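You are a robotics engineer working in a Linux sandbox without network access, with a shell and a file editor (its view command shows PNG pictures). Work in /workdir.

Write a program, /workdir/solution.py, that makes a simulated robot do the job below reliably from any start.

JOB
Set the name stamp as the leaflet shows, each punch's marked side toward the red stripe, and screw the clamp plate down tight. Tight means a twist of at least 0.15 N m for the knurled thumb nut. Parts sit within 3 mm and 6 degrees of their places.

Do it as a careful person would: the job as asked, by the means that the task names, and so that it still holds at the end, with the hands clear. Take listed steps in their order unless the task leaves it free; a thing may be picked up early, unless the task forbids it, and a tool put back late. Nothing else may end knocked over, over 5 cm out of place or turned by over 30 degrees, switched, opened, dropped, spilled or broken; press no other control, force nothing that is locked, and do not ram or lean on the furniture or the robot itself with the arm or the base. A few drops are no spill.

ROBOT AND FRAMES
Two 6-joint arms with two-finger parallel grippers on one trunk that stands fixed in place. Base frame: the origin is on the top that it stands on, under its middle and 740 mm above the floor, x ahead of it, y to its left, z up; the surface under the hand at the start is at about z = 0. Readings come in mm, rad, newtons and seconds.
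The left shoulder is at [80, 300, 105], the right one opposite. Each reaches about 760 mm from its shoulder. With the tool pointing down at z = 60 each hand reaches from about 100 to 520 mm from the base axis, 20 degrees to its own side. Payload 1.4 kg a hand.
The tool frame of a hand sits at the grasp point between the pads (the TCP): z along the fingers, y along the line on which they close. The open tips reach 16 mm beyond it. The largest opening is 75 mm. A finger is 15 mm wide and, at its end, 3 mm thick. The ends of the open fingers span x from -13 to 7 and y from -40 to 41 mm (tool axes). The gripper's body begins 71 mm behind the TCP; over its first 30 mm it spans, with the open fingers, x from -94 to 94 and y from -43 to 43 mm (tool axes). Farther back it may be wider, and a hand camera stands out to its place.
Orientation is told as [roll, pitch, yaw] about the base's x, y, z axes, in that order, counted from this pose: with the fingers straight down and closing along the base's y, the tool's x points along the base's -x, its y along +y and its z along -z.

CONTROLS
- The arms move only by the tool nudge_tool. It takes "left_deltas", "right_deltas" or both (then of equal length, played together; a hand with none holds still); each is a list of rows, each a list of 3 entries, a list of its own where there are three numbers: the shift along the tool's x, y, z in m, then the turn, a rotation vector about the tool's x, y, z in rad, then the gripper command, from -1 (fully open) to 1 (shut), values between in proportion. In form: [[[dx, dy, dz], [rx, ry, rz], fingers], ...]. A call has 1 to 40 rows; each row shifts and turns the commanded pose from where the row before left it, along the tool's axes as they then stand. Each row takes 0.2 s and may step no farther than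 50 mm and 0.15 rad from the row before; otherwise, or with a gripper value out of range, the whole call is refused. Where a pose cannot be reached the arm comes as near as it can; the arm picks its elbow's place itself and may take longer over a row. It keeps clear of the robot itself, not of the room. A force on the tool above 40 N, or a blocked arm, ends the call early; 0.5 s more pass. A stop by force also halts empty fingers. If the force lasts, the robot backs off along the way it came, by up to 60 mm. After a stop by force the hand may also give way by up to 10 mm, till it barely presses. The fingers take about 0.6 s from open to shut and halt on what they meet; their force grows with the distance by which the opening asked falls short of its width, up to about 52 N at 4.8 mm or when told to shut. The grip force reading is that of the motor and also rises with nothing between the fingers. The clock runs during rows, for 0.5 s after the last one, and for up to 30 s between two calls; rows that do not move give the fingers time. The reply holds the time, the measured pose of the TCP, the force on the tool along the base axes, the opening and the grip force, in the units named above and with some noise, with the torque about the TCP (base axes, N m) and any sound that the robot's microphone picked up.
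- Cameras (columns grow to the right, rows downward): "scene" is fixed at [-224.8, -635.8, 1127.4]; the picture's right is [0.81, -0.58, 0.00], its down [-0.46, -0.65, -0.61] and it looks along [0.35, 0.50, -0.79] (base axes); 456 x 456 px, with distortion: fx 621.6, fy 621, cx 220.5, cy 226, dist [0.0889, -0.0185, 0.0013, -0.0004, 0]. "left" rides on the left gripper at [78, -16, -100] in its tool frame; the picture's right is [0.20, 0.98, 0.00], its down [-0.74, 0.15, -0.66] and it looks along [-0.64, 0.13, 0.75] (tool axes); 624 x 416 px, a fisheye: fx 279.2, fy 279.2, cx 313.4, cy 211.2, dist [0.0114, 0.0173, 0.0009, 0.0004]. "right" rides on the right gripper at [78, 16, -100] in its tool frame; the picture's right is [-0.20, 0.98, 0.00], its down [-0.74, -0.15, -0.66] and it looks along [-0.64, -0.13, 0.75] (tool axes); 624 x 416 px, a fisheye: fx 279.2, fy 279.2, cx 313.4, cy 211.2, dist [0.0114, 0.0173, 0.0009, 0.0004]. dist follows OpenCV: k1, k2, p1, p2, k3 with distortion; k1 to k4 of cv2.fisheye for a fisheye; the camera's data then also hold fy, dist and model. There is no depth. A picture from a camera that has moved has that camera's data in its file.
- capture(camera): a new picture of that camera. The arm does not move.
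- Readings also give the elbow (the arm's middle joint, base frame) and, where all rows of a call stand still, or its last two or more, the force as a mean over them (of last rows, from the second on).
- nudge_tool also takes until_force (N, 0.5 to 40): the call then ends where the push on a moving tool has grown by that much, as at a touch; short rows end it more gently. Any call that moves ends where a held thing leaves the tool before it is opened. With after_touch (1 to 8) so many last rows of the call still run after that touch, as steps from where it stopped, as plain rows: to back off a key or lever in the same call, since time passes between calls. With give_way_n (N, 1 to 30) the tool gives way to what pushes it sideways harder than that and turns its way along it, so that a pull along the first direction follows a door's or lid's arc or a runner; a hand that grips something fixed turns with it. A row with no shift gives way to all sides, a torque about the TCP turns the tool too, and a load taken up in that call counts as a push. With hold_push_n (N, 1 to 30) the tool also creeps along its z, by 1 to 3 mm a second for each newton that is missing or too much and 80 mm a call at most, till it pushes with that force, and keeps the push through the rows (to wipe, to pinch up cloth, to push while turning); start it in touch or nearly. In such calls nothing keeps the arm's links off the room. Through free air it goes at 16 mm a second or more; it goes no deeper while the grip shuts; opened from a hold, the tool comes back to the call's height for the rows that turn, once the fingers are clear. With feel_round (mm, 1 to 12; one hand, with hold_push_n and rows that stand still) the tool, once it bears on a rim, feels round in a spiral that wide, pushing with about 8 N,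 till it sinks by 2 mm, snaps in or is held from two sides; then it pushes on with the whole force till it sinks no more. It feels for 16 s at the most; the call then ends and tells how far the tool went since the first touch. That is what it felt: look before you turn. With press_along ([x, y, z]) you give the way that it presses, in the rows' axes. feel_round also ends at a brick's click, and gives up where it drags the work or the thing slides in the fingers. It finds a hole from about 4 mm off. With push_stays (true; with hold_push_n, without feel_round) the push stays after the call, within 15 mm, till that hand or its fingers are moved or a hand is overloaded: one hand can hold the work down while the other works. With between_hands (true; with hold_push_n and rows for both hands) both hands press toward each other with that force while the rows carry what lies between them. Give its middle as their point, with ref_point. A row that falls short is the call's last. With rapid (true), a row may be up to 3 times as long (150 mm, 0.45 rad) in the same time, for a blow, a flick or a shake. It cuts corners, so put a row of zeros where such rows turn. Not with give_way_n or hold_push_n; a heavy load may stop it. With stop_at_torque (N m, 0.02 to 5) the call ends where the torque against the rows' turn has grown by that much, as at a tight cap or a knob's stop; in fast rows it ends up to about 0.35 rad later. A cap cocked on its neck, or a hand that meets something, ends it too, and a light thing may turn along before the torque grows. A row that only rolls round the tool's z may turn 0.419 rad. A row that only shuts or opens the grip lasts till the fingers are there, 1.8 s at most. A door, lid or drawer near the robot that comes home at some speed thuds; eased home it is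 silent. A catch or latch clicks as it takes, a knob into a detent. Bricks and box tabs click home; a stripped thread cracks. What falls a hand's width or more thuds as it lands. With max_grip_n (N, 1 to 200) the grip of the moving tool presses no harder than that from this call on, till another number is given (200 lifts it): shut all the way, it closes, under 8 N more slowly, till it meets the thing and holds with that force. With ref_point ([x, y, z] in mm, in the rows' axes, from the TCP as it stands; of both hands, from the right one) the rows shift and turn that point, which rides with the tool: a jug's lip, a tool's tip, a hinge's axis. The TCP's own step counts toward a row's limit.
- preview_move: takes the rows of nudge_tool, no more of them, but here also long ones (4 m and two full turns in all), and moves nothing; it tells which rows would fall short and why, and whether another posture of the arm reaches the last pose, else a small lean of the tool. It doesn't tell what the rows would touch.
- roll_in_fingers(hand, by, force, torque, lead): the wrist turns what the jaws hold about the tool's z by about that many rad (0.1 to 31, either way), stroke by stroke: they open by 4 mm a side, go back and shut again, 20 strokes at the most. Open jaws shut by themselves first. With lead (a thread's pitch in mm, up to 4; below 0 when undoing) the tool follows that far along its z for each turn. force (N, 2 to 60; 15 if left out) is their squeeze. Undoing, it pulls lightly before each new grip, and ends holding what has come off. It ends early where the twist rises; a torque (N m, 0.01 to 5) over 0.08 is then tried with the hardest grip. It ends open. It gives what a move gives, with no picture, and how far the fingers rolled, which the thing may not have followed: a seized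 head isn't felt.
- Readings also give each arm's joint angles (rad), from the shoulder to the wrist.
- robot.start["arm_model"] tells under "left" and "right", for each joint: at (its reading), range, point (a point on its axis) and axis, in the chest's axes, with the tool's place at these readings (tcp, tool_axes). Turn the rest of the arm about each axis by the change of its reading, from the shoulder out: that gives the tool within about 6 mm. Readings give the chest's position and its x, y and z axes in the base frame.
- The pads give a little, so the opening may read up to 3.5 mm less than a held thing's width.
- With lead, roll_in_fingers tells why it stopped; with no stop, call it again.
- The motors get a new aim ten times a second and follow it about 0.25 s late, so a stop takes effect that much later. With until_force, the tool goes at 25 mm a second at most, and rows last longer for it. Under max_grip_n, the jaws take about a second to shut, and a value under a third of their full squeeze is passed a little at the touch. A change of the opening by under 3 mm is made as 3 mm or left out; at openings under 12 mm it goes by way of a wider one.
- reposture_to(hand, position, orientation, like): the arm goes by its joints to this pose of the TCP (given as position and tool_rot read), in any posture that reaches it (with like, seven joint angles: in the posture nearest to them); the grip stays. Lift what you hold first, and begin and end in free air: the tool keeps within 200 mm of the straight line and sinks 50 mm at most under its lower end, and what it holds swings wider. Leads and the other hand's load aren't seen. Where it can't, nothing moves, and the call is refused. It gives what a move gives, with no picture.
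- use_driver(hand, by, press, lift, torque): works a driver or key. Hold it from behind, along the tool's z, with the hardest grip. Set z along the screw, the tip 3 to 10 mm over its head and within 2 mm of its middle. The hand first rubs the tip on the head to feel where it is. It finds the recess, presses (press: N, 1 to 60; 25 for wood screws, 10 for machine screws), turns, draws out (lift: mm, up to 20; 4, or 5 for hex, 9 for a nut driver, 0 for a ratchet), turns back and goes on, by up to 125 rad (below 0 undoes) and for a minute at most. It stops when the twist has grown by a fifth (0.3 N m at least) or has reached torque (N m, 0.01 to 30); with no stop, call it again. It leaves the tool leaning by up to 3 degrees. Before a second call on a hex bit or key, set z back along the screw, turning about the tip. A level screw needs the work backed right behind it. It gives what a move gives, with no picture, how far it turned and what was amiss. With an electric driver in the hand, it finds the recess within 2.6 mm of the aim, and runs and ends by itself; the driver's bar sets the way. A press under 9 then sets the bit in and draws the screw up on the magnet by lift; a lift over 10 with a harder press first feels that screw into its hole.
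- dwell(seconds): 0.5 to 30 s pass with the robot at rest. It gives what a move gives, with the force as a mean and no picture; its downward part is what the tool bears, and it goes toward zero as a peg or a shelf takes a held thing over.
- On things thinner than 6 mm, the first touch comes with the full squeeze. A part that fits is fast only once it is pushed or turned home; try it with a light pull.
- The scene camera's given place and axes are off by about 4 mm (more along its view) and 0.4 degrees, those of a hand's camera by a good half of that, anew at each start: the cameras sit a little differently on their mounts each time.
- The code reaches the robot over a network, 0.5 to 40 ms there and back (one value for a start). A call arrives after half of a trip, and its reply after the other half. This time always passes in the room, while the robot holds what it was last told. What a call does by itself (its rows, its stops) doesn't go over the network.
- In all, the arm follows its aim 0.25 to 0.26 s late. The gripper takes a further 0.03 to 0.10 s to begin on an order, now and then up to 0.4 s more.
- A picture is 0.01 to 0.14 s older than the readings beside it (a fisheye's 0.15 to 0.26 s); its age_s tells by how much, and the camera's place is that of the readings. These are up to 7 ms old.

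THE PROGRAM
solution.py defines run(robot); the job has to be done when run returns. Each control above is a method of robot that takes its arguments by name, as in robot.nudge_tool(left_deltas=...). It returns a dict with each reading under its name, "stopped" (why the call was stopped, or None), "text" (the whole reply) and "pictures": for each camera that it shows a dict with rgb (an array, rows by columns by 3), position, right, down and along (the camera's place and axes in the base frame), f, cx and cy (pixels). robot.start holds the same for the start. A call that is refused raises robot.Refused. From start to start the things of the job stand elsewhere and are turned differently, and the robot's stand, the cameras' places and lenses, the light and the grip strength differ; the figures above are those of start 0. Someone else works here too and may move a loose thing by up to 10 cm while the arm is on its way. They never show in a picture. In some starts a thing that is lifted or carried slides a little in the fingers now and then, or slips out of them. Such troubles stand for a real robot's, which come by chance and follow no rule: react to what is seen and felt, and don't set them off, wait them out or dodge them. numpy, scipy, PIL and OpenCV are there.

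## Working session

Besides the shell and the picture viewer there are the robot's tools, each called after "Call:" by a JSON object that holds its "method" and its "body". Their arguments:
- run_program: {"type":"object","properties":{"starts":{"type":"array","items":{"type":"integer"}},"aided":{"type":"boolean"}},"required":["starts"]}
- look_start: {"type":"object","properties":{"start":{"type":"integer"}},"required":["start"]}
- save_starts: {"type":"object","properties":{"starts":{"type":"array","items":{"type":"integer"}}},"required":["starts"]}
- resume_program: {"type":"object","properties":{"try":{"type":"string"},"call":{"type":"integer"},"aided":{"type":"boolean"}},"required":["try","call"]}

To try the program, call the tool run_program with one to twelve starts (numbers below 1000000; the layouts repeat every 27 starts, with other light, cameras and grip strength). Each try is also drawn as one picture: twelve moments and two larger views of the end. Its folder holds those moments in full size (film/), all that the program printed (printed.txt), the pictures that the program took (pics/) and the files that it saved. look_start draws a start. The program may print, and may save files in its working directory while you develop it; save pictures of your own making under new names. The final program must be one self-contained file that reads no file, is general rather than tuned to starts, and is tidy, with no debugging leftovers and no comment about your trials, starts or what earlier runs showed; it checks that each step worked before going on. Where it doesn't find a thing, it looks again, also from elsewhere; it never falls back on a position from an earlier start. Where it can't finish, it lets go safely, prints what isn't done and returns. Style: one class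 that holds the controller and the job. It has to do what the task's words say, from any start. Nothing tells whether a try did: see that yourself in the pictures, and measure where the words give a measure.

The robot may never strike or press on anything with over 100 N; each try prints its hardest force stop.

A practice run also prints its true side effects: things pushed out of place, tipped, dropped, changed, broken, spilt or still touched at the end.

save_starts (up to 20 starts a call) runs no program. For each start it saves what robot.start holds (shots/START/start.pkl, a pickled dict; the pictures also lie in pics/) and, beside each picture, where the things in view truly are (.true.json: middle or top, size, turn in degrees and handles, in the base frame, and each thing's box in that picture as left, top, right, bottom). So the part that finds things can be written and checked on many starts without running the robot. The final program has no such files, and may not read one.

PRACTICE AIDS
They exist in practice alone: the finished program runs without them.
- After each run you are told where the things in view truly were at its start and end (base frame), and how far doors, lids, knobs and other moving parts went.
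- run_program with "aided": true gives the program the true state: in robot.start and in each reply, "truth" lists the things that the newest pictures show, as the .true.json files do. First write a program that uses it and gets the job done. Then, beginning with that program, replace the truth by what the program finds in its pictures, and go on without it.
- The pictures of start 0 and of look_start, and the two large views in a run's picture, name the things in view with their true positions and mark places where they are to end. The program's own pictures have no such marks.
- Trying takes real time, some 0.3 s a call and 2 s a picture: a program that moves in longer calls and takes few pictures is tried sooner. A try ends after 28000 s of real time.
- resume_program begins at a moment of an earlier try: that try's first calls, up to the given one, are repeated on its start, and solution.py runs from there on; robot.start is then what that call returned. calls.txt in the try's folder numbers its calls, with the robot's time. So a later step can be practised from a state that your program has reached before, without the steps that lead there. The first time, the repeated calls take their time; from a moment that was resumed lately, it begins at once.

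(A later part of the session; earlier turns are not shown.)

```bash
cd /workdir && cat src/c_motion.py
```

```text
class StampSetter:
    """The controller of both arms, and the job."""

    def __init__(self, robot):
        self.robot = robot
        self.arms = [self.new_arm("left", 1), self.new_arm("right", -1)]
        self.base = np.eye(4)
        self.holder = pose((HOLDER_X, 0, 0))
        self.plate = self.new_thing("plate", pose((PLATE_X, 0, REST_TOP)))
        self.plate_is_landmark = True
        self.patterns = self.letter_patterns()
        self.leaflet = SimpleNamespace(pose=pose((MAT[0] + 10, 0, 0), LEAFLET_LEAN * Y), half=500)
        self.grasps = {kind: grasps_of(kind) for kind in OPENING}
        self.things, self.views, self.reads, self.lost = [], [], [], []
        self.random = np.random.default_rng(0)
        self.surveyed, self.tight, self.troubles = False, [], 0

    def new_thing(self, kind, place):
        """A punch's letter is None till it is read, and sided tells that its marked side is known.
        A thing that is grasped askew turns in the fingers by an unknown angle."""
        return SimpleNamespace(kind=kind, pose=place, letter=None, match=0.0, sided=False,
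                               seat=None, grasp=None, askew=False)

    # The arms' models

    def new_arm(self, name, side):
        start = self.robot.start
        arm = SimpleNamespace(
            name=name, side=side, foot=pose((60, 300 * side, 0)), way=np.zeros(6), held=None,
            model=np.r_[np.zeros(18), ARM_SLACK, np.zeros(12)], doubt=np.diag(ARM_SPREAD ** 2),
            lead=LEAD.copy(), lead_doubt=np.tile(np.eye(4) * 3e-3 ** 2, (6, 1, 1)),
            push=np.zeros(6), opening=75.0, astray=True, parked=False, outlooks=None,
            looks=0, barred=[])
        self.read(arm, start)
        arm.aim = arm.last_look = arm.q
        arm.camera = inv(arm.foot @ chain(arm.q)[-1]) @ camera_pose(start["pictures"][name])
        return arm

    def read(self, arm, reply):
        turn = Rotation.from_euler("xyz", reply[arm.name + "_tool_rot"]).as_rotvec()
        arm.q = joints_for(inv(arm.foot) @ pose(reply[arm.name + "_position"], turn) @ DOWN)
        arm.gap = reply[arm.name + "_finger_gap"]
        arm.reply = reply

    def joint_errors(self, model, q, way):
        """By how much the links truly stand beyond the motors' readings."""
        return model[..., 6:12] + model[..., 12:18] * load(q) + model[..., 18:24] * way

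    def mounts(self, arm, model):
        """The true pose of an arm's foot, and the offset of its tool."""
        return (self.base @ arm.foot @ twisted(model[..., :6]),
                twisted(model[..., 24:30] + model[..., 30:]))

    def links(self, arm):
        return arm.q + self.joint_errors(arm.model, arm.q, arm.way)

    def tool(self, arm, links=None, model=None):
        """The true pose of the tool, as it stands or at the given link angles."""
        model = arm.model if model is None else model
        if links is None:
            links = arm.q + self.joint_errors(model, arm.q, arm.way)
        foot, offset = self.mounts(arm, model)
        return foot @ chain(links)[-1] @ offset

    def links_for(self, arm, tool, margin=0.05):
        """The link angles for true tool poses; NaN where a joint would be near its limit."""
        foot, offset = self.mounts(arm, arm.model)
        links = joints_for(inv(foot) @ tool @ inv(offset))
        q = links - arm.model[6:12]
        return np.where(((q > LOW + margin) & (q < HIGH - margin)).all(-1)[..., None], links, np.nan)

    def lead_terms(self, q, way):
        weight = load(q)
        return np.stack([way, way * abs(weight), np.ones_like(weight), weight], -1)

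    def learn_lead(self, arm, joints):
        """Learns from how far the given joints came to rest behind their aims."""
        terms = self.lead_terms(arm.q, arm.way)
        for j in np.flatnonzero(joints):
            doubt = arm.lead_doubt[j] + np.diag([1e-3, 0, 1.5e-3, 0]) ** 2
            gain = doubt @ terms[j] / (terms[j] @ doubt @ terms[j] + 2e-3 ** 2)
            arm.lead[j] += gain * np.clip(arm.aim[j] - arm.q[j] - terms[j] @ arm.lead[j], -.02, .02)
            arm.lead_doubt[j] = doubt - np.outer(gain, terms[j] @ doubt)

    # Motion

    def rows(self, arm, aims):
        """Joint aims as the argument of a move."""
        tools = chain(np.vstack([arm.aim, aims]))[-1]
        return {arm.name + "_deltas": [
            [(step[:3] / 1000).tolist(), step[3:].tolist(), 1 - arm.opening / 37.5]
            for step in twist(inv(tools[:-1]) @ tools[1:])]}

    def send(self, arm, aims, **options):
        """Plays joint aims as rows. Tells whether they all ran."""
        tools = chain(np.vstack([arm.aim, aims]))[-1]
        steps = twist(inv(tools[:-1]) @ tools[1:])
        splits = np.maximum(norm(steps[:, :3], axis=1) / 45, norm(steps[:, 3:], axis=1) / 0.14)
        splits /= 3 if options.get("rapid") else 1
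        aims = np.vstack([np.linspace(a, b, int(n) + 2)[1:]
                          for a, b, n in zip(np.vstack([arm.aim, aims]), aims, splits)])
        for part in np.split(aims, range(40, len(aims), 40)):
            reply = self.robot.nudge_tool(**self.rows(arm, part), **options)
            self.read(arm, reply)
            arm.aim, arm.parked = part[-1], False
            if reply["stopped"] or any("out of reach" in key for key in reply):
                arm.aim, arm.push, arm.astray = arm.q, np.zeros(6), True
                return False
        return True

    def drive(self, arm, path, free=True, push=(0, 0, 0), **options):
        """Takes the links along a path. Each joint's aim leads it by its friction, and by what
        it takes to push with the given force. A move that touches something is not free.
        Tells whether the arm got to the end."""
        path = np.atleast_2d(path)
        if np.isnan(path).any():
            raise RuntimeError("a pose is out of reach")
        at, aim, aims, driven = self.links(arm), arm.aim - arm.push, [], np.zeros(6, bool)
        for links in path:
            going = abs(links - at) > 8e-4
            arm.way = np.where(going, np.sign(links - at), arm.way)
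            q = links - self.joint_errors(arm.model, links - arm.model[6:12], arm.way)
            aim = np.where(going, q + (self.lead_terms(q, arm.way) * arm.lead).sum(-1), aim)
            at, driven = np.where(going, links, at), driven | going
            aims.append(aim)
        aims, push = np.array(aims + aims[-1:]), torques(path[-1], 25 * Z, push) / STIFFNESS
        aims += np.linspace(arm.push, push, len(aims))
        arm.push = push
        arrived = self.send(arm, np.clip(aims, LOW + 0.005, HIGH - 0.005), **options)
        if arm.held:
            arm.held.pose = self.tool(arm) @ arm.held.grasp
        if arm.reply["stopped"]:
            raise RuntimeError(arm.reply["stopped"])
        if free and arrived:
            self.learn_lead(arm, driven)
        return arrived

    def straight(self, start, goal, step):
        """Tool poses from one to another, about so many mm apart."""
        way = twist(inv(start) @ goal)
        count = max(norm(way[:3]), 150 * norm(way[3:])) / step + 1
        return start @ twisted(np.multiply.outer(eased(count), way))

    def glide(self, arm, *goals, step=4.0, free=True, **options):
        """Moves the tool in straight lines through the given poses."""
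        stops = [self.tool(arm), *goals]
        tools = np.vstack([self.straight(a, b, step) for a, b in zip(stops, stops[1:])])
        self.drive(arm, self.links_for(arm, tools, margin=0), free, **options)

    def settle(self, arm, goal, within, lever=30.0):
        """Corrects the tool's pose till it is that near to the goal, also at so long a lever."""
        for _ in range(5):
            off = twist(about(-goal[:3, 3], self.tool(arm) @ inv(goal)))
            if norm(off * (1, 1, 0.5, 20, 20, lever)) < within or arm.astray:
                break
            self.drive(arm, self.links_for(arm, goal, margin=0))

    def resync(self, arm):
        """In free air, makes the robot's commanded pose the one that is kept here."""
        tool, (swing, shoulder, elbow, pitch, side, roll) = arm.foot @ chain(arm.aim)[-1], arm.aim
        like = [-arm.side * swing, shoulder, 0, elbow, pitch, np.pi / 2 - arm.side * side,
                -arm.side * roll]
        self.read(arm, self.robot.reposture_to(
            hand=arm.name, position=tool[:3, 3].tolist(), like=[float(v) for v in like],
            orientation=Rotation.from_matrix((tool @ DOWN)[:3, :3]).as_euler("xyz").tolist()))
        arm.astray = False

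    def grip(self, arm, opening):
        arm.opening = float(np.clip(opening, 0, 75))
        self.send(arm, [arm.aim] * 2)
```

```bash
cd /workdir && cat src/d_vision.py
```

```text
    # What stands where

    def metal(self):
        return [box(self.holder, *HOLDER, 0, HOLDER_TOP), *self.boxes_of(self.plate)]

    def ground(self, points):
        """The height of the table, the mat, the holder or the plate at given places."""
        heights = np.zeros(points.shape[:-1])
        for place, half in [box(np.eye(4), *np.add(MAT, 1), 0, MAT_TOP), *self.metal()]:
            inside = (abs((points - place[:3, 3])[..., :2] @ place[:2, :2]) < half[:2]).all(-1)
            heights = np.where(inside, place[2, 3] + half[2], heights)
        return heights

    def pocket(self, row, index):
        """The pose of a punch that sits in a pocket."""
        x, letters = LINES[row]
        y = (index - (len(letters) - 1) / 2) * PITCH
        return self.holder @ pose((x, y, POCKET_FLOOR), -np.pi / 2 * Z)

    def boxes_of(self, thing, place=None):
        place = thing.pose if place is None else place
        if thing.kind == "punch":
            return [box(place, *FOOT), box(place, *SHANK[:3], 31)]
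        if thing.kind == "plate":
            return [box(place, *PLATE, 0, PLATE_THICK)]
        return [box(place @ turned(Z, angle), NUT_RADIUS, 0.6 * NUT_RADIUS, 0, NUT_HIGH)
                for angle in np.pi / 3 * np.arange(3)]

    def trunk(self):
        """Boxes around the robot's mast and the feet of its arms."""
        solids = [box(self.base, 52, 52, 0, 90), box(self.base, 32, 32, 0, 600)]
        for arm in self.arms:
            foot = self.base @ arm.foot
            solids += [box(foot, 38, 102, 0, 5), box(foot, 45, 45, 0, 150)]
        return solids

    def solids(self, but=()):
        """Boxes around all that stands on the mat and the table."""
        solids = self.trunk()
        for side in (1, -1):
            solids += [box(self.holder @ pose((0, side * STUD_Y, 0)), 4, 4, 28, STUD_TOP),
                       box(pose((PLATE_X, side * 90, 0)), 42, 7, 0, REST_TOP)]
        if not any(self.holder is other for other in but):
            solids.append(box(self.holder, *HOLDER, 0, HOLDER_TOP))
        for thing in [self.plate, *self.things]:
            if not any(thing is other for other in but):
                solids += self.boxes_of(thing)
        return solids

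    def hidden(self, view, points, solids, grown=0.0):
        """Which points lie behind or in one of the solids, seen from the camera."""
        eye, hit = view.pose[:3, 3], np.zeros(len(points), bool)
        rays = (points - eye).astype(np.float32)
        for place, half in solids:
            start = (eye - place[:3, 3]) @ place[:3, :3]
            along = place[:3, :3].T.astype(np.float32) @ rays.T + 1e-6
            a, b = ((side * (half + grown) - start)[:, None].astype(np.float32) / along
                    for side in (-1, 1))
            enter, leave = np.minimum(a, b).max(0), np.maximum(a, b).min(0)
            hit |= (enter < leave) & (enter < 0.995) & (leave > 0)
        return hit

    # Pictures

    def hand_points(self, arm, gap, step):
        """Points on the hand in the tool frame, one array for each convex piece."""
        pieces = [(piece + gap / 2 * Y) * (1, side, 1)
                  for piece in skin(FINGER, step) for side in (1, -1)]
        return pieces + skin(PALM, 2 * step) + skin(WRIST, 2 * step)

    def new_view(self, picture, place, arm=None):
        """A picture made ready for measuring, with the hand's own pixels masked."""
        rgb = cv2.GaussianBlur(picture["rgb"].astype(np.float32), (0, 0), 0.6)
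        hand = np.zeros(rgb.shape[:2], np.uint8)
        if arm:
            for piece in self.hand_points(arm, arm.gap, 6):
                outline = pixels(picture, moved(inv(arm.camera), piece)).round().astype(np.int32)
                cv2.fillConvexPoly(hand, cv2.convexHull(outline), 1)
            grey = np.median(rgb[ndimage.binary_erosion(hand, iterations=8)], axis=0) + 5
            rgb *= grey.mean() / grey
        red, green, blue = rgb.transpose(2, 0, 1)
        light, top = (red + blue) / 2, np.maximum(np.maximum(red, green), blue)
        colour = (np.maximum(red, green) - np.minimum(red, blue)) / (top + 20)
        lit = cv2.erode((cv2.blur(top, (5, 5)) > 6).astype(np.float32), np.ones((9, 9)))
        clear = lit * (1 - cv2.dilate(hand, np.ones((3, 3))))
        return SimpleNamespace(
            lens=picture, pose=place, lit=lit, clear=clear,
            margin=cv2.distanceTransform(np.pad(clear, 1).astype(np.uint8), cv2.DIST_L2, 5)[1:-1, 1:-1],
            channels=np.array([light, 200 * (green - red) / (green + red + 20),
                               200 * (blue - green) / (blue + green + 20),
                               200 * colour + np.maximum(light - 85, 0) / 1.5]))

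    def framed(self, view, cameras, points):
        """Whether things at the points lie wholly in a view like this one, from camera poses."""
        local = moved(inv(cameras), points)
        return sample(view.margin, pixels(view.lens, local)) * norm(local, axis=-1) > 17 * view.lens["f"]

    def find_edges(self, view, edges, change, reach):
        """Searches across each edge point, so many pixels to both sides, for the steepest rise.
        Gives the pixels, the search directions, which points are in view and which were found."""
        at, ahead, aside = (project(view, moved(change, edges[:, :3] + step / 2))
                            for step in (0, edges[:, 3:6], edges[:, 6:9]))
        across = (ahead - at)[:, ::-1] * (1, -1)
        across *= (np.sign(((aside - at) * across).sum(1)) / (norm(across, axis=1) + 1e-9))[:, None]
        steps = np.arange(-reach - 1, reach + 1.1, 0.5)
        line = at[:, None] + steps[:, None] * across[:, None]
        where = np.broadcast_arrays(edges[:, 9:10], line[..., 1], line[..., 0])
        profile = ndimage.map_coordinates(view.channels, where, order=1, mode="nearest")
        rise = 2 * ndimage.gaussian_filter1d(profile, 1.5, order=1) * sample(view.clear, line)
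        peak = rise[:, 2:-2].argmax(1) + 2
        before, best, after = (rise[np.arange(len(peak)), peak + i] for i in (-1, 0, 1))
        offset = steps[peak] + np.clip((after - before) / (2 * best - before - after + 1e-6), -2, 2) / 4
        seen = sample(view.clear, at) > 0.99
        found = seen & (best > 5) & (best >= before) & (best >= after)
        return at + offset[:, None] * across, across, seen, found

    def align(self, view, edges, pivot, doubt, reaches, six=np.zeros(6)):
        """Fits edges to a picture by a twist about the pivot, whose covariance is the doubt."""
        to_pivot, nudges = inv(pivot), np.vstack([np.zeros(6), 1e-4 * np.eye(6)])
        for reach in reaches:
            change = pivot @ twisted(six) @ to_pivot
            target, across, seen, found = self.find_edges(view, edges, change, reach)
            found &= (edges[:, 10] == 0) | (reach <= 3)
            for width in np.maximum(0.5, reach / np.array([2, 3, 5])):
                at = project(view, moved(pivot @ twisted(six + nudges) @ to_pivot, edges[:, :3]))
                off = ((at - target) * across).sum(-1)
                slope = (off[1:] - off[0]) / 1e-4
                weighted = slope * found / (1 + (off[0] / width) ** 2) / max(1, reach / 3) ** 2
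                left = doubt @ inv(np.eye(6) + weighted @ slope.T @ doubt)
                six = left @ weighted @ (six @ slope - off[0])
        good = found & (abs(off[0]) < 1.2)
        return SimpleNamespace(six=six, doubt=left, change=pivot @ twisted(six) @ to_pivot,
                               seen=seen, good=good, share=good.sum() / max(seen.sum(), 10))

    def placed(self, edges, place):
        turn = place[:3, :3].T
        return np.hstack([moved(place, edges[:, :3]), edges[:, 3:6] @ turn, edges[:, 6:9] @ turn,
                          edges[:, 9:]])

    def mat_edges(self, view):
        edges = rectangle(MAT_TOP * Z, MAT, 1, GREEN, 4, step=8)
        edges[((view.pose[:3, 3] - edges[:, :3]) * edges[:, 6:9]).sum(1) < 0, 2] = 0
        return edges

    def holder_edges(self, view):
        """The holder's outline, and those rims of empty pockets whose wall faces the camera."""
        taken = [thing.seat for thing in self.things]
        edges = [self.placed(rectangle(HOLDER_TOP * Z, HOLDER, 1, LIGHT, 2), self.holder)]
        for seat in (seat for seat in SEATS if seat not in taken):
            rim = rectangle((HOLDER_TOP - POCKET_FLOOR) * Z, POCKET[::-1], -1, LIGHT, 2.5, fine=True)
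            rim = self.placed(rim, self.pocket(*seat))
            sight = rim[:, :3] - view.pose[:3, 3]
            edges.append(rim[(sight * rim[:, 6:9]).sum(1) > (sight ** 2).sum(1) / 700])
        return np.vstack(edges)

    def plate_edges(self, place):
        edges = [rectangle(x * X + PLATE_THICK * Z, half, -1, LIGHT, 2, fine=True)
                 for x, half in SLOTS] + [rectangle(PLATE_THICK * Z, PLATE, 1, LIGHT, 5)]
        return self.placed(np.vstack(edges), place)

    def in_sight(self, view, edges):
        inside = sample(view.lit, project(view, edges[:, :3])) > 0
        return edges[inside][~self.hidden(view, edges[inside, :3] + Z, self.solids())]

    def register(self, arm, view):
        """Finds the camera's true pose from the station's edges and calibrates the arm by it."""
        keep = np.exp(-abs(arm.q - arm.last_look).max() / 0.3)
        fade = np.r_[np.ones(30), np.full(6, keep)]
        arm.model, arm.last_look = arm.model * fade, arm.q
        arm.doubt = arm.doubt * np.outer(fade, fade) + np.diag(ARM_SPREAD ** 2 * (1.0001 - fade ** 2))
        models = arm.model + np.vstack([np.zeros(36), 1e-4 * np.eye(36)])
        cameras = self.tool(arm, model=models) @ arm.camera
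        view.pose = cameras[0]
        slope = twist(inv(cameras[1:]) @ view.pose).T / 1e-4
        doubt = slope @ arm.doubt @ slope.T
        fixed = self.in_sight(view, np.vstack([self.mat_edges(view), self.holder_edges(view)]))
        edges = fixed
        if self.plate_is_landmark:
            edges = np.vstack([fixed, self.in_sight(view, self.plate_edges(self.plate.pose))])
        fit = self.align(view, edges, view.pose, doubt, (7, 3, 2))
        wider = arm.doubt + np.diag(ARM_SPREAD ** 2) / 30
        wide = slope @ wider @ slope.T
        for guess in self.random.multivariate_normal(np.zeros(6), wide, 6 if arm.looks > 2 else 16):
            if fit.share > 0.85 or fit.seen.sum() < 30:
                break
            other = self.align(view, edges, view.pose, wide, (30, 20, 14, 7, 3, 2), guess)
            if other.share > fit.share + 0.1:
                fit, doubt, arm.doubt = other, wide, wider
        good, seen = (np.add.reduceat(np.r_[part, 0], [0, len(fixed)]) for part in (fit.good, fit.seen))
        if good[0] > 0.75 * seen[0] > 40 and good[1] < 0.3 * seen[1] and seen[1] > 60:
            self.plate_is_landmark = False
            if not self.plate.seat:
                self.lost.append(self.plate)
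            return self.register(arm, view)
        view.sure = fit.share > (0.6 if arm.looks else 0.8) and fit.good.sum() > 25
        view.fit = fit  # DBG
        if view.sure:
            gain = arm.doubt @ slope.T @ inv(doubt)
            arm.doubt -= gain @ (doubt - fit.doubt) @ gain.T
            seen_from = inv(fit.change) @ view.pose
            for _ in range(2):
                arm.model += gain @ twist(inv(seen_from) @ self.tool(arm) @ arm.camera)
            view.pose, arm.looks = seen_from, arm.looks + 1

    def look(self, arm):
        picture = self.robot.capture(camera=arm.name)["pictures"][arm.name]
        view = self.new_view(picture, None, arm)
        if arm.held:
            arm.held.pose = self.tool(arm) @ arm.held.grasp
        self.register(arm, view)
        if arm.held:
            arm.held.pose = self.tool(arm) @ arm.held.grasp
        return view

    def mount_camera(self, arm):
        """Finds where the camera sits on the hand, from the open fingers in the first picture."""
        view = self.new_view(self.robot.start["pictures"][arm.name], arm.camera, arm)
        arm.window, view.clear = view, view.lit
        edges = np.vstack([edge(*((np.array([a, b]) + arm.gap / 2 * Y) * (1, side, 1)),
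                                out * (1, side, 1), PLAIN, step=2)
                           for a, b, out in FINGER_EDGES for side in (1, -1)])
        fit = self.align(view, edges, np.eye(4), np.diag([5.0, 4, 6, 0, 0, 0]), (10, 5, 2))
        if fit.share > 0.45:
            arm.camera = inv(fit.change) @ arm.camera

    # Letters

    def letter_patterns(self):
        """Each letter at each turn as seen on a small disc, and the part that its face covers."""
        disc = grid(np.arange(-7, 7.1, 0.7), np.arange(-7, 7.1, 0.7), 0)
        disc = disc[norm(disc, axis=1) < 7.4]
        angles = np.radians(np.arange(0, 360, 6))
        local = moved(turned(Z, -angles), disc)
        face = np.tile((abs(local[..., :2]) < (6.8, 5.7)).all(-1), (len(STROKES), 1))
        face = face / face.sum(1, keepdims=True)
        ink = np.vstack([stroke_image(letter, local, 0.45) for letter in STROKES])
        ink -= (ink * face).sum(1, keepdims=True)
        ink *= face / np.sqrt((ink ** 2 * face).sum(1, keepdims=True))
        return SimpleNamespace(disc=disc, angles=angles, face=face.T, ink=ink.T)

    def guess_letter(self, view, middle):
        """The letter and the pose of the upright punch whose face best matches near a point."""
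        patterns, middles = self.patterns, middle + grid(range(-2, 3), range(-2, 3), 0)
        patches = sample(view.channels[LIGHT], project(view, middles[:, None] + patterns.disc))
        spread = np.sqrt(abs(patches ** 2 @ patterns.face - (patches @ patterns.face) ** 2))
        match = (patches @ patterns.ink / (spread + 2)).reshape(len(middles), len(STROKES), -1)
        at, letter, angle = lowest(-match)
        place = pose(middles[at] - FACE_Z * Z, patterns.angles[angle] * Z)
        return list(STROKES)[letter], place, match.max()

    def fit_letter(self, view, letter, place):
        """Shifts and turns a punch in the plane of its face till its letter matches the picture.
        Gives the pose and the correlation."""
        points = grid(np.arange(-6.5, 6.6, 0.5), np.arange(-5.5, 5.6, 0.5), FACE_Z)
        ink = stroke_image(letter, points, 0.2 + norm(view.pose[:3, 3] - place[:3, 3]) / 900)
        nudges = twisted(np.vstack([np.zeros(6), np.diag([.2, .2, 0, 0, 0, .04])[[0, 1, 5]]]))
        for _ in range(6):
            at = project(view, moved(place @ nudges, points))
            shown = sample(view.clear, at[0]) > 0.99
            if shown.mean() < 0.35:
                return place, 0.0
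            light = sample(view.channels[LIGHT], at[:, shown])
            terms = np.column_stack([*(light[0] - light[1:]), ink[shown], np.ones(shown.sum())])
            step = np.clip(np.linalg.lstsq(terms, light[0], rcond=None)[0][:3], -4, 4)
            place = place @ pose((.2 * step[0], .2 * step[1], 0), .04 * step[2] * Z)
        return place, np.corrcoef(light[0] + 1e-3 * ink[shown], ink[shown])[0, 1]

    def read_letter(self, view, middle):
        letter, place, match = self.guess_letter(view, middle)
        if match > 0.55:
            letter, place, _ = self.guess_letter(view, place[:3, 3] + FACE_Z * Z)
            place, match = self.fit_letter(view, letter, place)
        return letter, place, match

    def letters_in(self, view):
        """The upright punches that a picture shows from above: letter, pose and correlation."""
        eye, height = view.pose[:3, 3], MAT_TOP + FACE_Z
        span = min(1.4 * (eye[2] - height), 240)
        xs, ys = (np.arange(max(c - span, -half - 70), min(c + span, half + 70))
                  for c, half in zip(eye, MAT))
        points = plane(xs, ys, height)
        at = project(view, points)
        light = sample(view.channels[LIGHT], at).astype(np.float32)
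        around = cv2.morphologyEx(light, cv2.MORPH_OPEN, np.ones((6, 6)))
        white = cv2.blur((light - around) / (around + 40), (10, 10))
        white = cv2.GaussianBlur(white, (0, 0), 2) * sample(view.clear, at)
        peaks = (white == cv2.dilate(white, np.ones((13, 13)))) & (white > 0.15)
        middles = points[peaks][np.argsort(-white[peaks])]
        found = []
        for middle in middles[~self.hidden(view, middles - 12 * Z, self.metal(), 1)][:24]:
            middle = eye + (middle - eye) * (self.ground(middle) + FACE_Z - eye[2]) / (height - eye[2])
            letter, place, match = self.read_letter(view, middle)
            if match > 0.86 and all(norm(place[:3, 3] - other[1][:3, 3]) > 8 for other in found):
                found.append((letter, place, match))
        return found

    def side_contrast(self, view, punch, place, side):
        """How uneven a broad side of an upright punch looks; None where it isn't seen well."""
        points = moved(place, grid(range(-4, 5), side * SHANK[1], MARK_Z + np.arange(-3, 4)))
        sight, at = view.pose[:3, 3] - points[0], project(view, points)
        if (norm(sight) > 280 or side * sight @ place[:3, 1] < 0.45 * norm(sight)
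                or sample(view.clear, at).min() < 0.99
                or self.hidden(view, points[::2], self.solids(but=[punch]), 1.5).any()):
            return None
        light = sample(view.channels[LIGHT], at)
        return light.std() / (light.mean() + 10)

    # Outlines

    def cover(self, view, solids, grown):
        """The pixels that some solids cover."""
        covered = np.zeros(view.clear.shape, np.uint8)
        for place, half in solids:
            long = np.eye(3)[half.argmax()]
            cuts = np.linspace(-half.max(), half.max(), int(half.max() / 25) + 2)
            for a, b in zip(cuts, cuts[1:]):
                piece = place @ pose((a + b) / 2 * long), half * (1 - long) + (b - a) / 2 * long + grown
                outline = project(view, corners(piece))
                if np.ptp(outline, axis=0).max() < 400:
                    cv2.fillConvexPoly(covered, cv2.convexHull(outline.round().astype(np.int32)), 1)
        return covered > 0

    def likeness(self, view, kind):
        """For each pixel, 1 where it has the colour of a punch's or a nut's top and -1 where it
        hasn't; 0 where the hand or something known may be seen, but for bare metal tops."""
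        tops = self.cover(view, [box(place, *half[:2] - 1.5, half[2], half[2])
                                 for place, half in self.metal()], 0)
        pockets = [box(self.pocket(*seat), *POCKET[::-1], *[HOLDER_TOP - POCKET_FLOOR] * 2) for seat in SEATS]
        known = self.cover(view, self.solids(but=[self.holder, self.plate]) + pockets, 1.5)
        shown = view.clear * ~(known | (self.cover(view, self.metal(), 1.5) & ~tops))
        light = view.channels[LIGHT]
        blue = view.channels[BLUE] - np.percentile(view.channels[BLUE][view.clear > 0], 30)
        if kind == "punch":
            bright = np.percentile(np.r_[light[tops & (shown > 0)], 0], 70)
            like = np.minimum(blue - 18, np.where(tops, 0.6 * bright - light, np.inf))
        else:
            like = np.maximum(-8 - blue, np.where(tops, -np.inf, light - 200))
        like = np.where(shown > 0, np.clip(like / 3, -1, 1), -1).astype(np.float32)
        return shown * cv2.morphologyEx(like, cv2.MORPH_CLOSE, np.ones((9, 9)))

    def edge_field(self, view):
        """A picture's edges as complex numbers: their strength, and twice their direction."""
        light = np.log(cv2.GaussianBlur(view.lens["rgb"].astype(np.float32), (0, 0), 0.8) + 20)
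        field = ((cv2.Sobel(light, -1, 0, 1) - 1j * cv2.Sobel(light, -1, 1, 0)) ** 2).sum(-1)
        strength = np.sqrt(abs(field)).astype(np.float32) + 1e-6
        return field / strength / (cv2.dilate(strength, np.ones((5, 5))) + 0.15) * view.clear

    def fit_outline(self, views, kind, places, spread):
        """Moves each of some poses till the thing's edges lie on those of the pictures. Gives the
        better ones of these poses, the best first, and how well they match."""
        rows, fields = creases(kind), [self.edge_field(view) for view in views]
        for scale in (1, 1, 0.7, 0.5, 0.35, 0.25, 0.2, 0.15, 0.1):
            steps = self.random.normal(size=(len(places), max(12, 150 // len(places)), 6))
            steps[:, 0] = 0
            middles = moved(places, rows[:, 0]).mean(1, keepdims=True)
            tried = about(middles, twisted(steps * scale * spread)) @ places[:, None]
            scores, total = 0, 0
            for view, field in zip(views, fields):
                sight = moved(inv(places), view.pose[None, :3, 3]) - rows[:, 0]
                facing = (sight[:, :, None] * rows[:, 2:]).sum(-1).max(-1) > 0.1 * norm(sight, axis=-1)
                start, end = (project(view, moved(places, rows[:, 0] + part * rows[:, 1])) for part in (0, 1))
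                along = ((end - start) @ (1, 1j) + 1e-6)[:, None]
                weights = facing[:, None] * abs(along)
                weights /= weights.sum(-1, keepdims=True)
                at = project(view, moved(tried, rows[:, 0]))
                field = ndimage.gaussian_filter(field, max(3 * scale - 0.9, 0))
                scores += (weights * sample(field, at) * (abs(along) / along) ** 2).real.sum(-1)
                total += np.maximum((weights * sample(view.clear, at)).sum(-1), 0.8)
            scores /= total
            order = np.argsort(-scores.max(1))[:max(8, int(len(places) * (1 if scale > 0.6 else 0.5)))]
            places, matches = tried[order, scores[order].argmax(1)], scores[order].max(1)
        return places, matches

    def refit(self, view, thing, spread):
        places, matches = self.fit_outline([view], thing.kind, np.tile(thing.pose, (16, 1, 1)), spread)
        return places[0], matches[0]

    def fit_plate(self, views, place, spread, reaches=(9, 3, 2)):
        """Fits the plate's edges to pictures. Gives its pose and the share of the edges found."""
        doubt, good, seen = np.diag(np.square(spread)), 0, 10
        for view in views:
            fit = self.align(view, self.plate_edges(place), place, doubt, reaches)
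            place, doubt = fit.change @ place, fit.doubt
            good, seen = good + fit.good.sum(), seen + fit.seen.sum()
        return place, good / seen

    def measure(self, view, thing):
        """Where a picture shows a thing, near to its noted pose; None if it isn't there."""
        if thing.kind == "plate":
            place, match = self.fit_plate([view], thing.pose, (2, 2, 0, 0, 0, 0.02))
            enough = 0.55
        elif thing.letter:
            starts = pose(grid((-3, 0, 3), (-3, 0, 3), 0)) @ thing.pose
            place, match = max((self.fit_letter(view, thing.letter, start) for start in starts),
                               key=lambda fit: fit[1])
            enough = 0.68
        else:
            place, match = self.refit(view, thing, (3, 3, 0, 0, 0, 0.15 * (thing.kind == "punch")))
            enough = 0.33
        self.say("   measure", thing.kind, thing.letter, twist(inv(thing.pose) @ place) * [1, 1, 1, 57, 57, 57], round(match, 2))  # DBG
        return place if match > enough else None

    def has_slid(self, view, arm):
        """Looks whether the thing in a hand has slid down in the fingers, and notes how far."""
        thing = arm.held
        starts = pose(np.outer(range(-18, 0), Z)) @ thing.pose
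        places, matches = self.fit_outline([view], thing.kind, starts, (0.3, 0.3, 1, 0, 0, 0))
        slid = matches[0] > self.refit(view, thing, (0.3, 0.3, 0.3, 0, 0, 0))[1] + 0.12
        if slid:
            self.say("   slid", (places[0] - thing.pose)[:3, 3], "%.2f" % matches[0])  # DBG
            thing.pose, thing.grasp = places[0], inv(self.tool(arm)) @ places[0]
        return slid
```

```bash
cd /workdir && cat src/e_room.py src/f_search.py
```

```text
    # Keeping clear of things

    def relief(self, but=()):
        """A height map with a cell per mm, in layers that are grown sideways more and more."""
        heights = np.zeros(2 * RELIEF_SPAN, np.float32)
        solids = [box(np.eye(4), *MAT, 0, MAT_TOP)] + self.solids(but)
        for points in sorted(map(corners, solids), key=lambda points: points[:, 2].max()):
            outline = (points[:, :2] + RELIEF_SPAN)[:, ::-1].round().astype(np.int32)
            cv2.fillConvexPoly(heights, cv2.convexHull(outline), points[:, 2].max())
        return np.dstack([cv2.dilate(heights, cv2.getStructuringElement(
            cv2.MORPH_ELLIPSE, (2 * grown + 1, 2 * grown + 1))) for grown in RELIEF_GROWTH])

    def clearance(self, relief, places, points):
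        """For each pose, about how far the points that ride with it stay from everything."""
        at = moved(places, points)
        cells = np.clip(at[..., :2] + RELIEF_SPAN + 0.5, 0, 2 * RELIEF_SPAN - 1).astype(int)
        above = (at[..., 2:] - relief[cells[..., 0], cells[..., 1]]).min(-2)
        room = np.maximum(above, np.r_[-np.inf, RELIEF_GROWTH[:-1]]).min(-1)
        sheet = moved(inv(self.leaflet.pose), at)
        beside = abs(sheet[..., 1]) - self.leaflet.half
        return np.minimum(room, np.maximum(-sheet[..., 0] - 2, beside - 8).min(-1))

    def outline(self, arm, opening):
        """Points on the whole hand, in the tool frame."""
        camera = np.vstack(skin(CAMERA, 14)) * (1, arm.side, 1)
        tips = [(piece + opening / 2 * Y) * (1, side, 1)
                for piece in skin(FINGER[:2], 5) for side in (1, -1)]
        return np.vstack([camera, *tips, *self.hand_points(arm, opening, 13)])

    def carried(self, arm):
        """Points on the hand and on what it holds, in the tool frame."""
        solids = self.boxes_of(arm.held, arm.held.grasp) if arm.held else []
        return np.vstack([self.outline(arm, max(arm.opening, arm.gap)),
                          *(moved(place, grid(*[np.linspace(-h, h, int(h / 6) + 2) for h in half]))
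                            for place, half in solids)])

    def above(self, arm, tool):
        """The pose straight above a tool pose at which the hand is free to travel."""
        level = CEILING + (4 if arm.held else 12)
        return pose(max(0, level - moved(tool, self.carried(arm))[:, 2].min()) * Z) @ tool

    def rise(self, arm):
        tool = self.tool(arm)
        goal = self.above(arm, tool)
        if goal[2, 3] > tool[2, 3] + 5:
            path = self.links_for(arm, self.straight(tool, goal, 7), margin=-0.3)
            self.drive(arm, np.vstack([self.links(arm), path[~np.isnan(path[:, 0])]]), free=False)

    def make_way(self, arm):
        for other in self.arms:
            if other is not arm and not other.parked:
                self.park(other)

    def travel(self, arm, goal):
        """Takes an arm to the goal's link angles, with the other one out of the way."""
        self.make_way(arm)
        if not self.arc(arm, goal):
            self.park(arm)
            if not self.arc(arm, goal):
                raise RuntimeError("there is no clear way for the hand")

    def arc(self, arm, goal, leeway=8):
        """Moves the joints on the lowest arc that clears everything. Tells whether that worked."""
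        if np.isnan(goal).any():
            raise RuntimeError("a pose is out of reach")
        self.rise(arm)
        if arm.astray:
            self.resync(arm)
        start, points, s = self.links(arm), self.carried(arm), np.linspace(0, 1, 61)[:, None]
        relief = np.maximum(self.relief(but=[arm.held]), CEILING)
        ahead = np.clip(s * 1.3 - 0.15, 0, 1)
        ahead, bump = ahead ** 2 * (3 - 2 * ahead), np.sin(np.pi / 2 * np.clip(4 - abs(8 * s - 4), 0, 1))
        best = None
        for rise in (0, .04, .08, .13, .2, .3, .45):
            path = start + (goal - start) * (ahead if rise else s) - rise * bump * np.eye(6)[1]
            tools = self.tool(arm, path)
            room = np.minimum(self.clearance(relief, tools, points),
                              self.room_from_body(arm, tools, path) + 8)
            gone = np.r_[0, np.cumsum(norm(np.diff(moved(tools, points[::40]), axis=0), axis=2).max(1))]
            needed = np.minimum(11, np.minimum(min(room[0], 3) - 2 + gone / 8,
                                               min(room[-1], 3) - 2 + (gone[-1] - gone) / 8))
            if best is None or (room - needed).min() > best[0] + 1:
                best = (room - needed).min(), path, gone
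            if best[0] >= 0:
                break
        spare, path, gone = best
        if spare < -leeway:
            return False
        marks = gone[-1] * eased(gone[-1] / 40 + 3)
        return self.drive(arm, np.column_stack([np.interp(marks, gone, joint) for joint in path.T]))

    def parking(self, arm):
        return PARKED * (arm.side, 1, 1, 1, 1, 1)

    def park(self, arm):
        arm.parked = any(self.arc(arm, self.parking(arm), leeway=np.inf) for _ in range(3))
        if not arm.parked:
            raise RuntimeError(f"the {arm.name} arm does not get out of the way")

    # Finding things

    def find_station(self):
        """Finds the mat in the scene camera, which tells roughly where the robot stands."""
        picture = self.robot.capture(camera="scene")["pictures"]["scene"]
        view = self.new_view(picture, camera_pose(picture))
        points = plane(np.arange(-100, 800, 4), np.arange(-800, 800, 4), MAT_TOP)
        green = view.channels[GREEN] - np.percentile(view.channels[GREEN], 94) + 25
        green = np.clip(sample(green, project(view, points)), -15, 15)
        patches = [(2, 0, 0, *MAT), (-1, 0, 0, *np.add(MAT, 40)), (-2, HOLDER_X, 0, *HOLDER),
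                   (-2, PLATE_X, 0, *PLATE)]
        mat = best_place(points, green, patches, np.radians(np.arange(-20, 20.1, 1)))
        self.base = inv(mat @ pose(-MAT_TOP * Z))

    def top_view(self, points, images):
        """The mean of one image for each view of this search, at the points that they show."""
        total, count = 0, 0.3
        for view, image in zip(self.views, images):
            sight = view.pose[:3, 3] - points
            values = sample(image, project(view, points)) * (sight[..., 2] > 0.5 * norm(sight, axis=-1))
            total, count = total + values, count + abs(values)
        return total / count

    def colourless(self, points):
        """From -1 to 1, how far the views of this search agree on grey or white at the points."""
        return self.top_view(points, [view.clear * np.clip(2 - abs(view.channels[GREEN]) / 5, -1, 1)
                                      for view in self.views])

    def before_leaflet(self, points):
        sheet = moved(inv(self.leaflet.pose), points)
        return (sheet[..., 0] < 0) | (abs(sheet[..., 1]) > self.leaflet.half)

    def find_leaflet(self):
        """Finds the leaflet's lower edge, where the wood ends and the paper begins."""
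        points = plane(np.arange(MAT[0] + 2, 300, 2), np.arange(-450, 450, 2), 6)
        patches = [(1, 8, 0, 8, LEAFLET_HALF), (-1, -8, 0, 8, LEAFLET_HALF),
                   (-2, 4, LEAFLET_HALF + 20, 4, 20), (-2, 4, -LEAFLET_HALF - 20, 4, 20)]
        foot = best_place(points, self.colourless(points), patches, np.radians(np.arange(-15, 15.1, 0.5)))
        self.leaflet = SimpleNamespace(pose=foot @ turned(Y, LEAFLET_LEAN), half=LEAFLET_HALF)
        self.say("leaflet", foot[:2, 3], heading(foot) * 57)  # DBG

    def find_plate(self):
        """Finds the plate as a long grey patch, or else where it was last, or on the holder."""
        self.look_over(self.plate.pose[:3, 3], 260)
        points = plane(np.arange(-260, 261, 3), np.arange(-460, 461, 3), REST_TOP)
        open_ground = (abs(points - self.holder[:3, 3])[..., :2] > np.add(HOLDER, 8)).any(-1)
        grey = self.colourless(points) * open_ground * self.before_leaflet(points)
        patch = best_place(points, grey, [(2, 0, 0, *PLATE), (-1, 0, 0, *np.add(PLATE, 20))],
                           np.radians(range(-90, 90, 2)))
        for rough in (patch, self.plate.pose, self.holder):
            views, fits = self.close_views(rough[:3, 3]), []
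            for height, turn in grid((MAT_TOP, REST_TOP, 30, 45), (0, np.pi)):
                place = pose((*rough[:2, 3], height), (heading(rough) + turn) * Z)
                place, _ = self.fit_plate(views, place, (6, 6, 6, 0.15, 0.08, 0.05), (18, 10, 5))
                fits.append(self.fit_plate(views, place, (2, 2, 2, 0.05, 0.02, 0.02), (5, 3, 2)))
            place, match = max(fits, key=lambda fit: fit[1])
            self.say("  find plate", len(views), twist(rough) * [1, 1, 1, 57, 57, 57], twist(place) * [1, 1, 1, 57, 57, 57], np.array([f[1] for f in fits]))  # DBG
            if match > 0.65:
                self.plate.pose = place
                return
        raise RuntimeError("the plate is not found")

    def outlooks(self, arm):
        """Many safe poses from which an arm can look around: their link angles, and the share of
        the station's edges that each shows."""
        if arm.outlooks is None:
            options = grid(range(-200, 161, 45), range(-420, 421, 60), (85, 120),
                           np.radians(np.arange(0, 360, 30)), (-25, 0, 25))
            tools = hand_poses(options[:, :3], *options[:, 3:].T)
            tools = tools[self.effort(arm, tools) < 3]
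            tools = tools[self.clearance(np.maximum(self.relief(), CEILING), tools,
                                         self.outline(arm, 75)[::3]) > 11.9]
            marks = np.vstack([rectangle(MAT_TOP * Z, MAT, 1, GREEN, 4, step=20),
                               rectangle((HOLDER_X, 0, HOLDER_TOP), HOLDER, 1, LIGHT, 2, step=8)])
            shown = self.framed(arm.window, tools @ arm.camera, marks[:, :3])
            arm.outlooks = self.links_for(arm, tools), shown.mean(1)
        return arm.outlooks

    def sharpness(self, arm, cameras, points, normal):
        """From 0 to 1, how well camera poses show points on surfaces that face the normal."""
        sight = cameras[:, None, :3, 3] - points
        distance = norm(sight, axis=-1)
        return (self.framed(arm.window, cameras, points) * np.clip((280 - distance) / 120, 0, 1)
                * np.clip((sight @ normal / distance - 0.64) / 0.22, 0, 1))

    def inspect(self, points, normal=Z, need=0.5):
        """Looks from places that this search has not used yet till the points are seen well."""
        cameras = [self.tool(arm, self.outlooks(arm)[0]) @ arm.camera for arm in self.arms]
        offers = [self.sharpness(*pair, points, normal) for pair in zip(self.arms, cameras)]
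        wanted, eyes = np.full(len(points), need), [view.pose[:3, 3] for view in self.views]
        for _ in range(4 + len(points) // 25):
            choices = []
            for arm, places, offer in zip(self.arms, cameras, offers):
                (links, shown), gain = arm.outlooks, np.minimum(offer, wanted).sum(1) / need
                for eye in eyes:
                    gain[norm(places[:, :3, 3] - eye, axis=1) < 45] = 0
                gain[(gain < 0.3 + len(points) / 150) | (shown < 0.1)] = 0
                worth = gain * (1 + shown) / (3 + 1.5 * abs(links - arm.q).max(1) + 8 * arm.parked)
                choices.append((worth.max(), arm, worth.argmax(), places, offer))
            worth, arm, index, places, offer = max(choices, key=lambda choice: choice[0])
            if worth <= 0:
                return
            eyes.append(places[index, :3, 3])
            if self.look_from(arm, arm.outlooks[0][index]):
                wanted = np.maximum(wanted - offer[index], 0)

    def look_from(self, arm, links):
        """Adds a view to this search. Tells whether that worked."""
        arm.opening = 75.0
        try:
            self.travel(arm, links)
        except RuntimeError:
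            return False
        view = self.look(arm)
        if view.sure:
            self.views.append(view)
            self.note_letters(view)
        return view.sure

    def calibrate(self, arm):
        """Looks from several postures that show much of the station."""
        links, shown = self.outlooks(arm)
        worth = shown.copy()
        for _ in range(8):
            best = links[worth.argmax()]
            self.look_from(arm, best)
            if arm.looks >= 3:
                return
            worth *= np.minimum(norm((links - best) * (3, 2, 2, 1, 1, 0.7), axis=1) / 2, 1)
        raise RuntimeError(f"the {arm.name} camera does not find the holder")

    def note_letters(self, view):
        """Notes the punches that a picture shows beyond doubt, or as an earlier picture did."""
        for letter, place, match in self.letters_in(view):
            again = any(letter == other and norm(place[:3, 3] - at) < 2.5 for other, at in self.reads)
            self.reads.append((letter, place[:3, 3]))
            if match < 0.93 and not again:
                continue
            punch = self.thing_at("punch", place[:3, 3])
            if not punch:
                punch = self.new_thing("punch", place)
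                self.things.append(punch)
            if match > punch.match and not punch.seat:
                if letter in SYMMETRIC and place[:3, 0] @ punch.pose[:3, 0] < 0:
                    place = place @ turned(Z, np.pi)
                same = letter == punch.letter and place[:3, 0] @ punch.pose[:3, 0] > 0.95
                punch.sided = letter not in SYMMETRIC or (punch.sided and same)
                punch.letter, punch.pose, punch.match = letter, place, match

    def thing_at(self, kind, point):
        return next((thing for thing in self.things if thing.kind == kind
                     and norm(middle_of(thing)[:2] - point[:2]) < 12), None)

    def forget(self, thing):
        self.things = [other for other in self.things if other is not thing]

    def strays(self, kind):
        """The places where all views agree on the colour of a thing that isn't noted yet."""
        points = plane(np.arange(-250, 251, 2), np.arange(-460, 461, 2), 0)
        points[..., 2] = self.ground(points) + (15 if kind == "punch" else NUT_HIGH)
        solid = self.top_view(points, [self.likeness(view, kind) for view in self.views]) > 0.5
        solid &= self.before_leaflet(points)
        labels, count = ndimage.label(ndimage.binary_opening(solid, np.ones((4, 4))))
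        blobs = [points[labels == label + 1] for label in range(count)]
        self.say("strays", kind, [(blob.mean(0)[:2].round().tolist(), len(blob)) for blob in blobs])  # DBG
        return [blob.mean(0) for blob in blobs if 30 < len(blob) < 450]

    def close_views(self, point):
        """The few views of this search that show a point from nearest."""
        views = [view for view in self.views if self.framed(view, view.pose, point[None])[0]]
        return sorted(views, key=lambda view: norm(view.pose[:3, 3] - point))[:3]

    def examine(self, kind, point):
        """Finds how a stray thing lies, by its edges as seen from several sides."""
        tilts = [(0, 0), (40, 0), (90, 0)] if kind == "nut" else [(0, 0), (0, 90), (99, 0), (180, 0)]
        grounds = np.unique(self.ground(point + grid((-12, 12), (-12, 12), 0)))
        turns = turned(Z, np.radians(range(0, 360, 20)))[:, None] @ resting(kind, tilts)
        starts = (pose(grid(*point[:2], grounds))[:, None, None] @ turns).reshape(-1, 4, 4)
        first = self.random.random() * 2 * np.pi
        for looks in range(5):
            if looks:
                self.inspect(point[None], moved(turned(Z, first + 2.2 * looks), [(0.5, 0, 0.87)])[0])
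            views = self.close_views(point)
            if self.thing_at(kind, point) or (looks and not views):
                return
            if len(views) < 2 - (looks > 2):
                continue
            places, matches = self.fit_outline(views, kind, starts, (4, 4, 0, 0, 0, 0.15))
            place, match = places[0], matches[0]
            alike = (places[:, :3, 2] @ place[:3, 2] > 0.9) & (abs(places[:, 2, 0] ** 2 - place[2, 0] ** 2) < 0.5)
            rival = np.max(matches[~alike], initial=0) if kind == "punch" else 0
            places, matches = self.fit_outline(views, kind, places, (2, 2, 2, 0.2, 0.2, 0.2))
            self.say("  examine", kind, point, len(views), "match %.2f rival %.2f free %.2f" % (match, rival, matches[0]), place[:3, 3], place[:3, 2], places[0][:3, 3], places[0][:3, 2])  # DBG
            if matches[0] > match + 0.13:
                place, match = places[0], matches[0]
            if match > OUTLINE_MATCH[kind] + 0.02 * (4 - looks) and match > rival + 0.025 * (4 - looks):
                self.things.append(self.new_thing(kind, place))
                return
            if looks and match < 0.7 * OUTLINE_MATCH[kind]:
                return

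    def look_over(self, middle, radius):
        """Begins a new search: looks over the part of the table that lies around a point."""
        points = grid(range(-200, 201, 20), range(-400, 401, 20), 30)
        self.views, self.reads = [], []
        self.inspect(points[norm(points[:, :2] - middle[:2], axis=1) < radius], need=0.15)

    def note_strays(self, middle, radius):
        for kind in ("punch", "nut"):
            for point in self.strays(kind):
                if norm(point[:2] - middle[:2]) < radius + 20 and not self.thing_at(kind, point):
                    self.examine(kind, point)
        for punch in self.things:
            for view in self.close_views(punch.pose[:3, 3]) if punch.letter else ():
                self.note_mark(view, punch)
        self.say("things", " ".join("%s%s(%.0f,%.0f)" % (t.letter or t.kind, "" if t.pose[2, 2] > .95 else "~", *t.pose[:2, 3]) for t in self.things if not t.seat))  # DBG

    def search(self, middle=np.zeros(2), radius=500):
        self.look_over(middle, radius)
        self.note_strays(middle, radius)

    def find_marked_side(self, punch):
        """Turns the noted pose of a punch with a symmetric letter so that -y is its marked side."""
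        self.views = []
        for side in (-1, 1, -1, 1):
            normal = (0.8 * side * punch.pose[:3, 1] + 0.6 * Z)
            seen = len(self.views)
            self.inspect(moved(punch.pose, [MARK_Z * Z]), normal)
            for view in self.views[seen:]:
                self.note_mark(view, punch)
            if punch.sided:
                return

    def note_mark(self, view, punch):
        for side in (-1, 1):
            if punch.sided or self.side_contrast(view, punch, punch.pose, side) is None:
                continue
            place, match = self.refit(view, punch, (2, 2, 0, 0, 0, 0.03))
            contrast = self.side_contrast(view, punch, place, side)
            self.say("  mark", punch.letter, punch.pose[:2, 3], side, contrast, "%.2f" % match)  # DBG
            if match > OUTLINE_MATCH["punch"] and contrast is not None and abs(contrast - 0.12) > 0.03:
                if (contrast > 0.12) == (side > 0):
                    punch.pose = punch.pose @ turned(Z, np.pi)
                punch.sided = True
```

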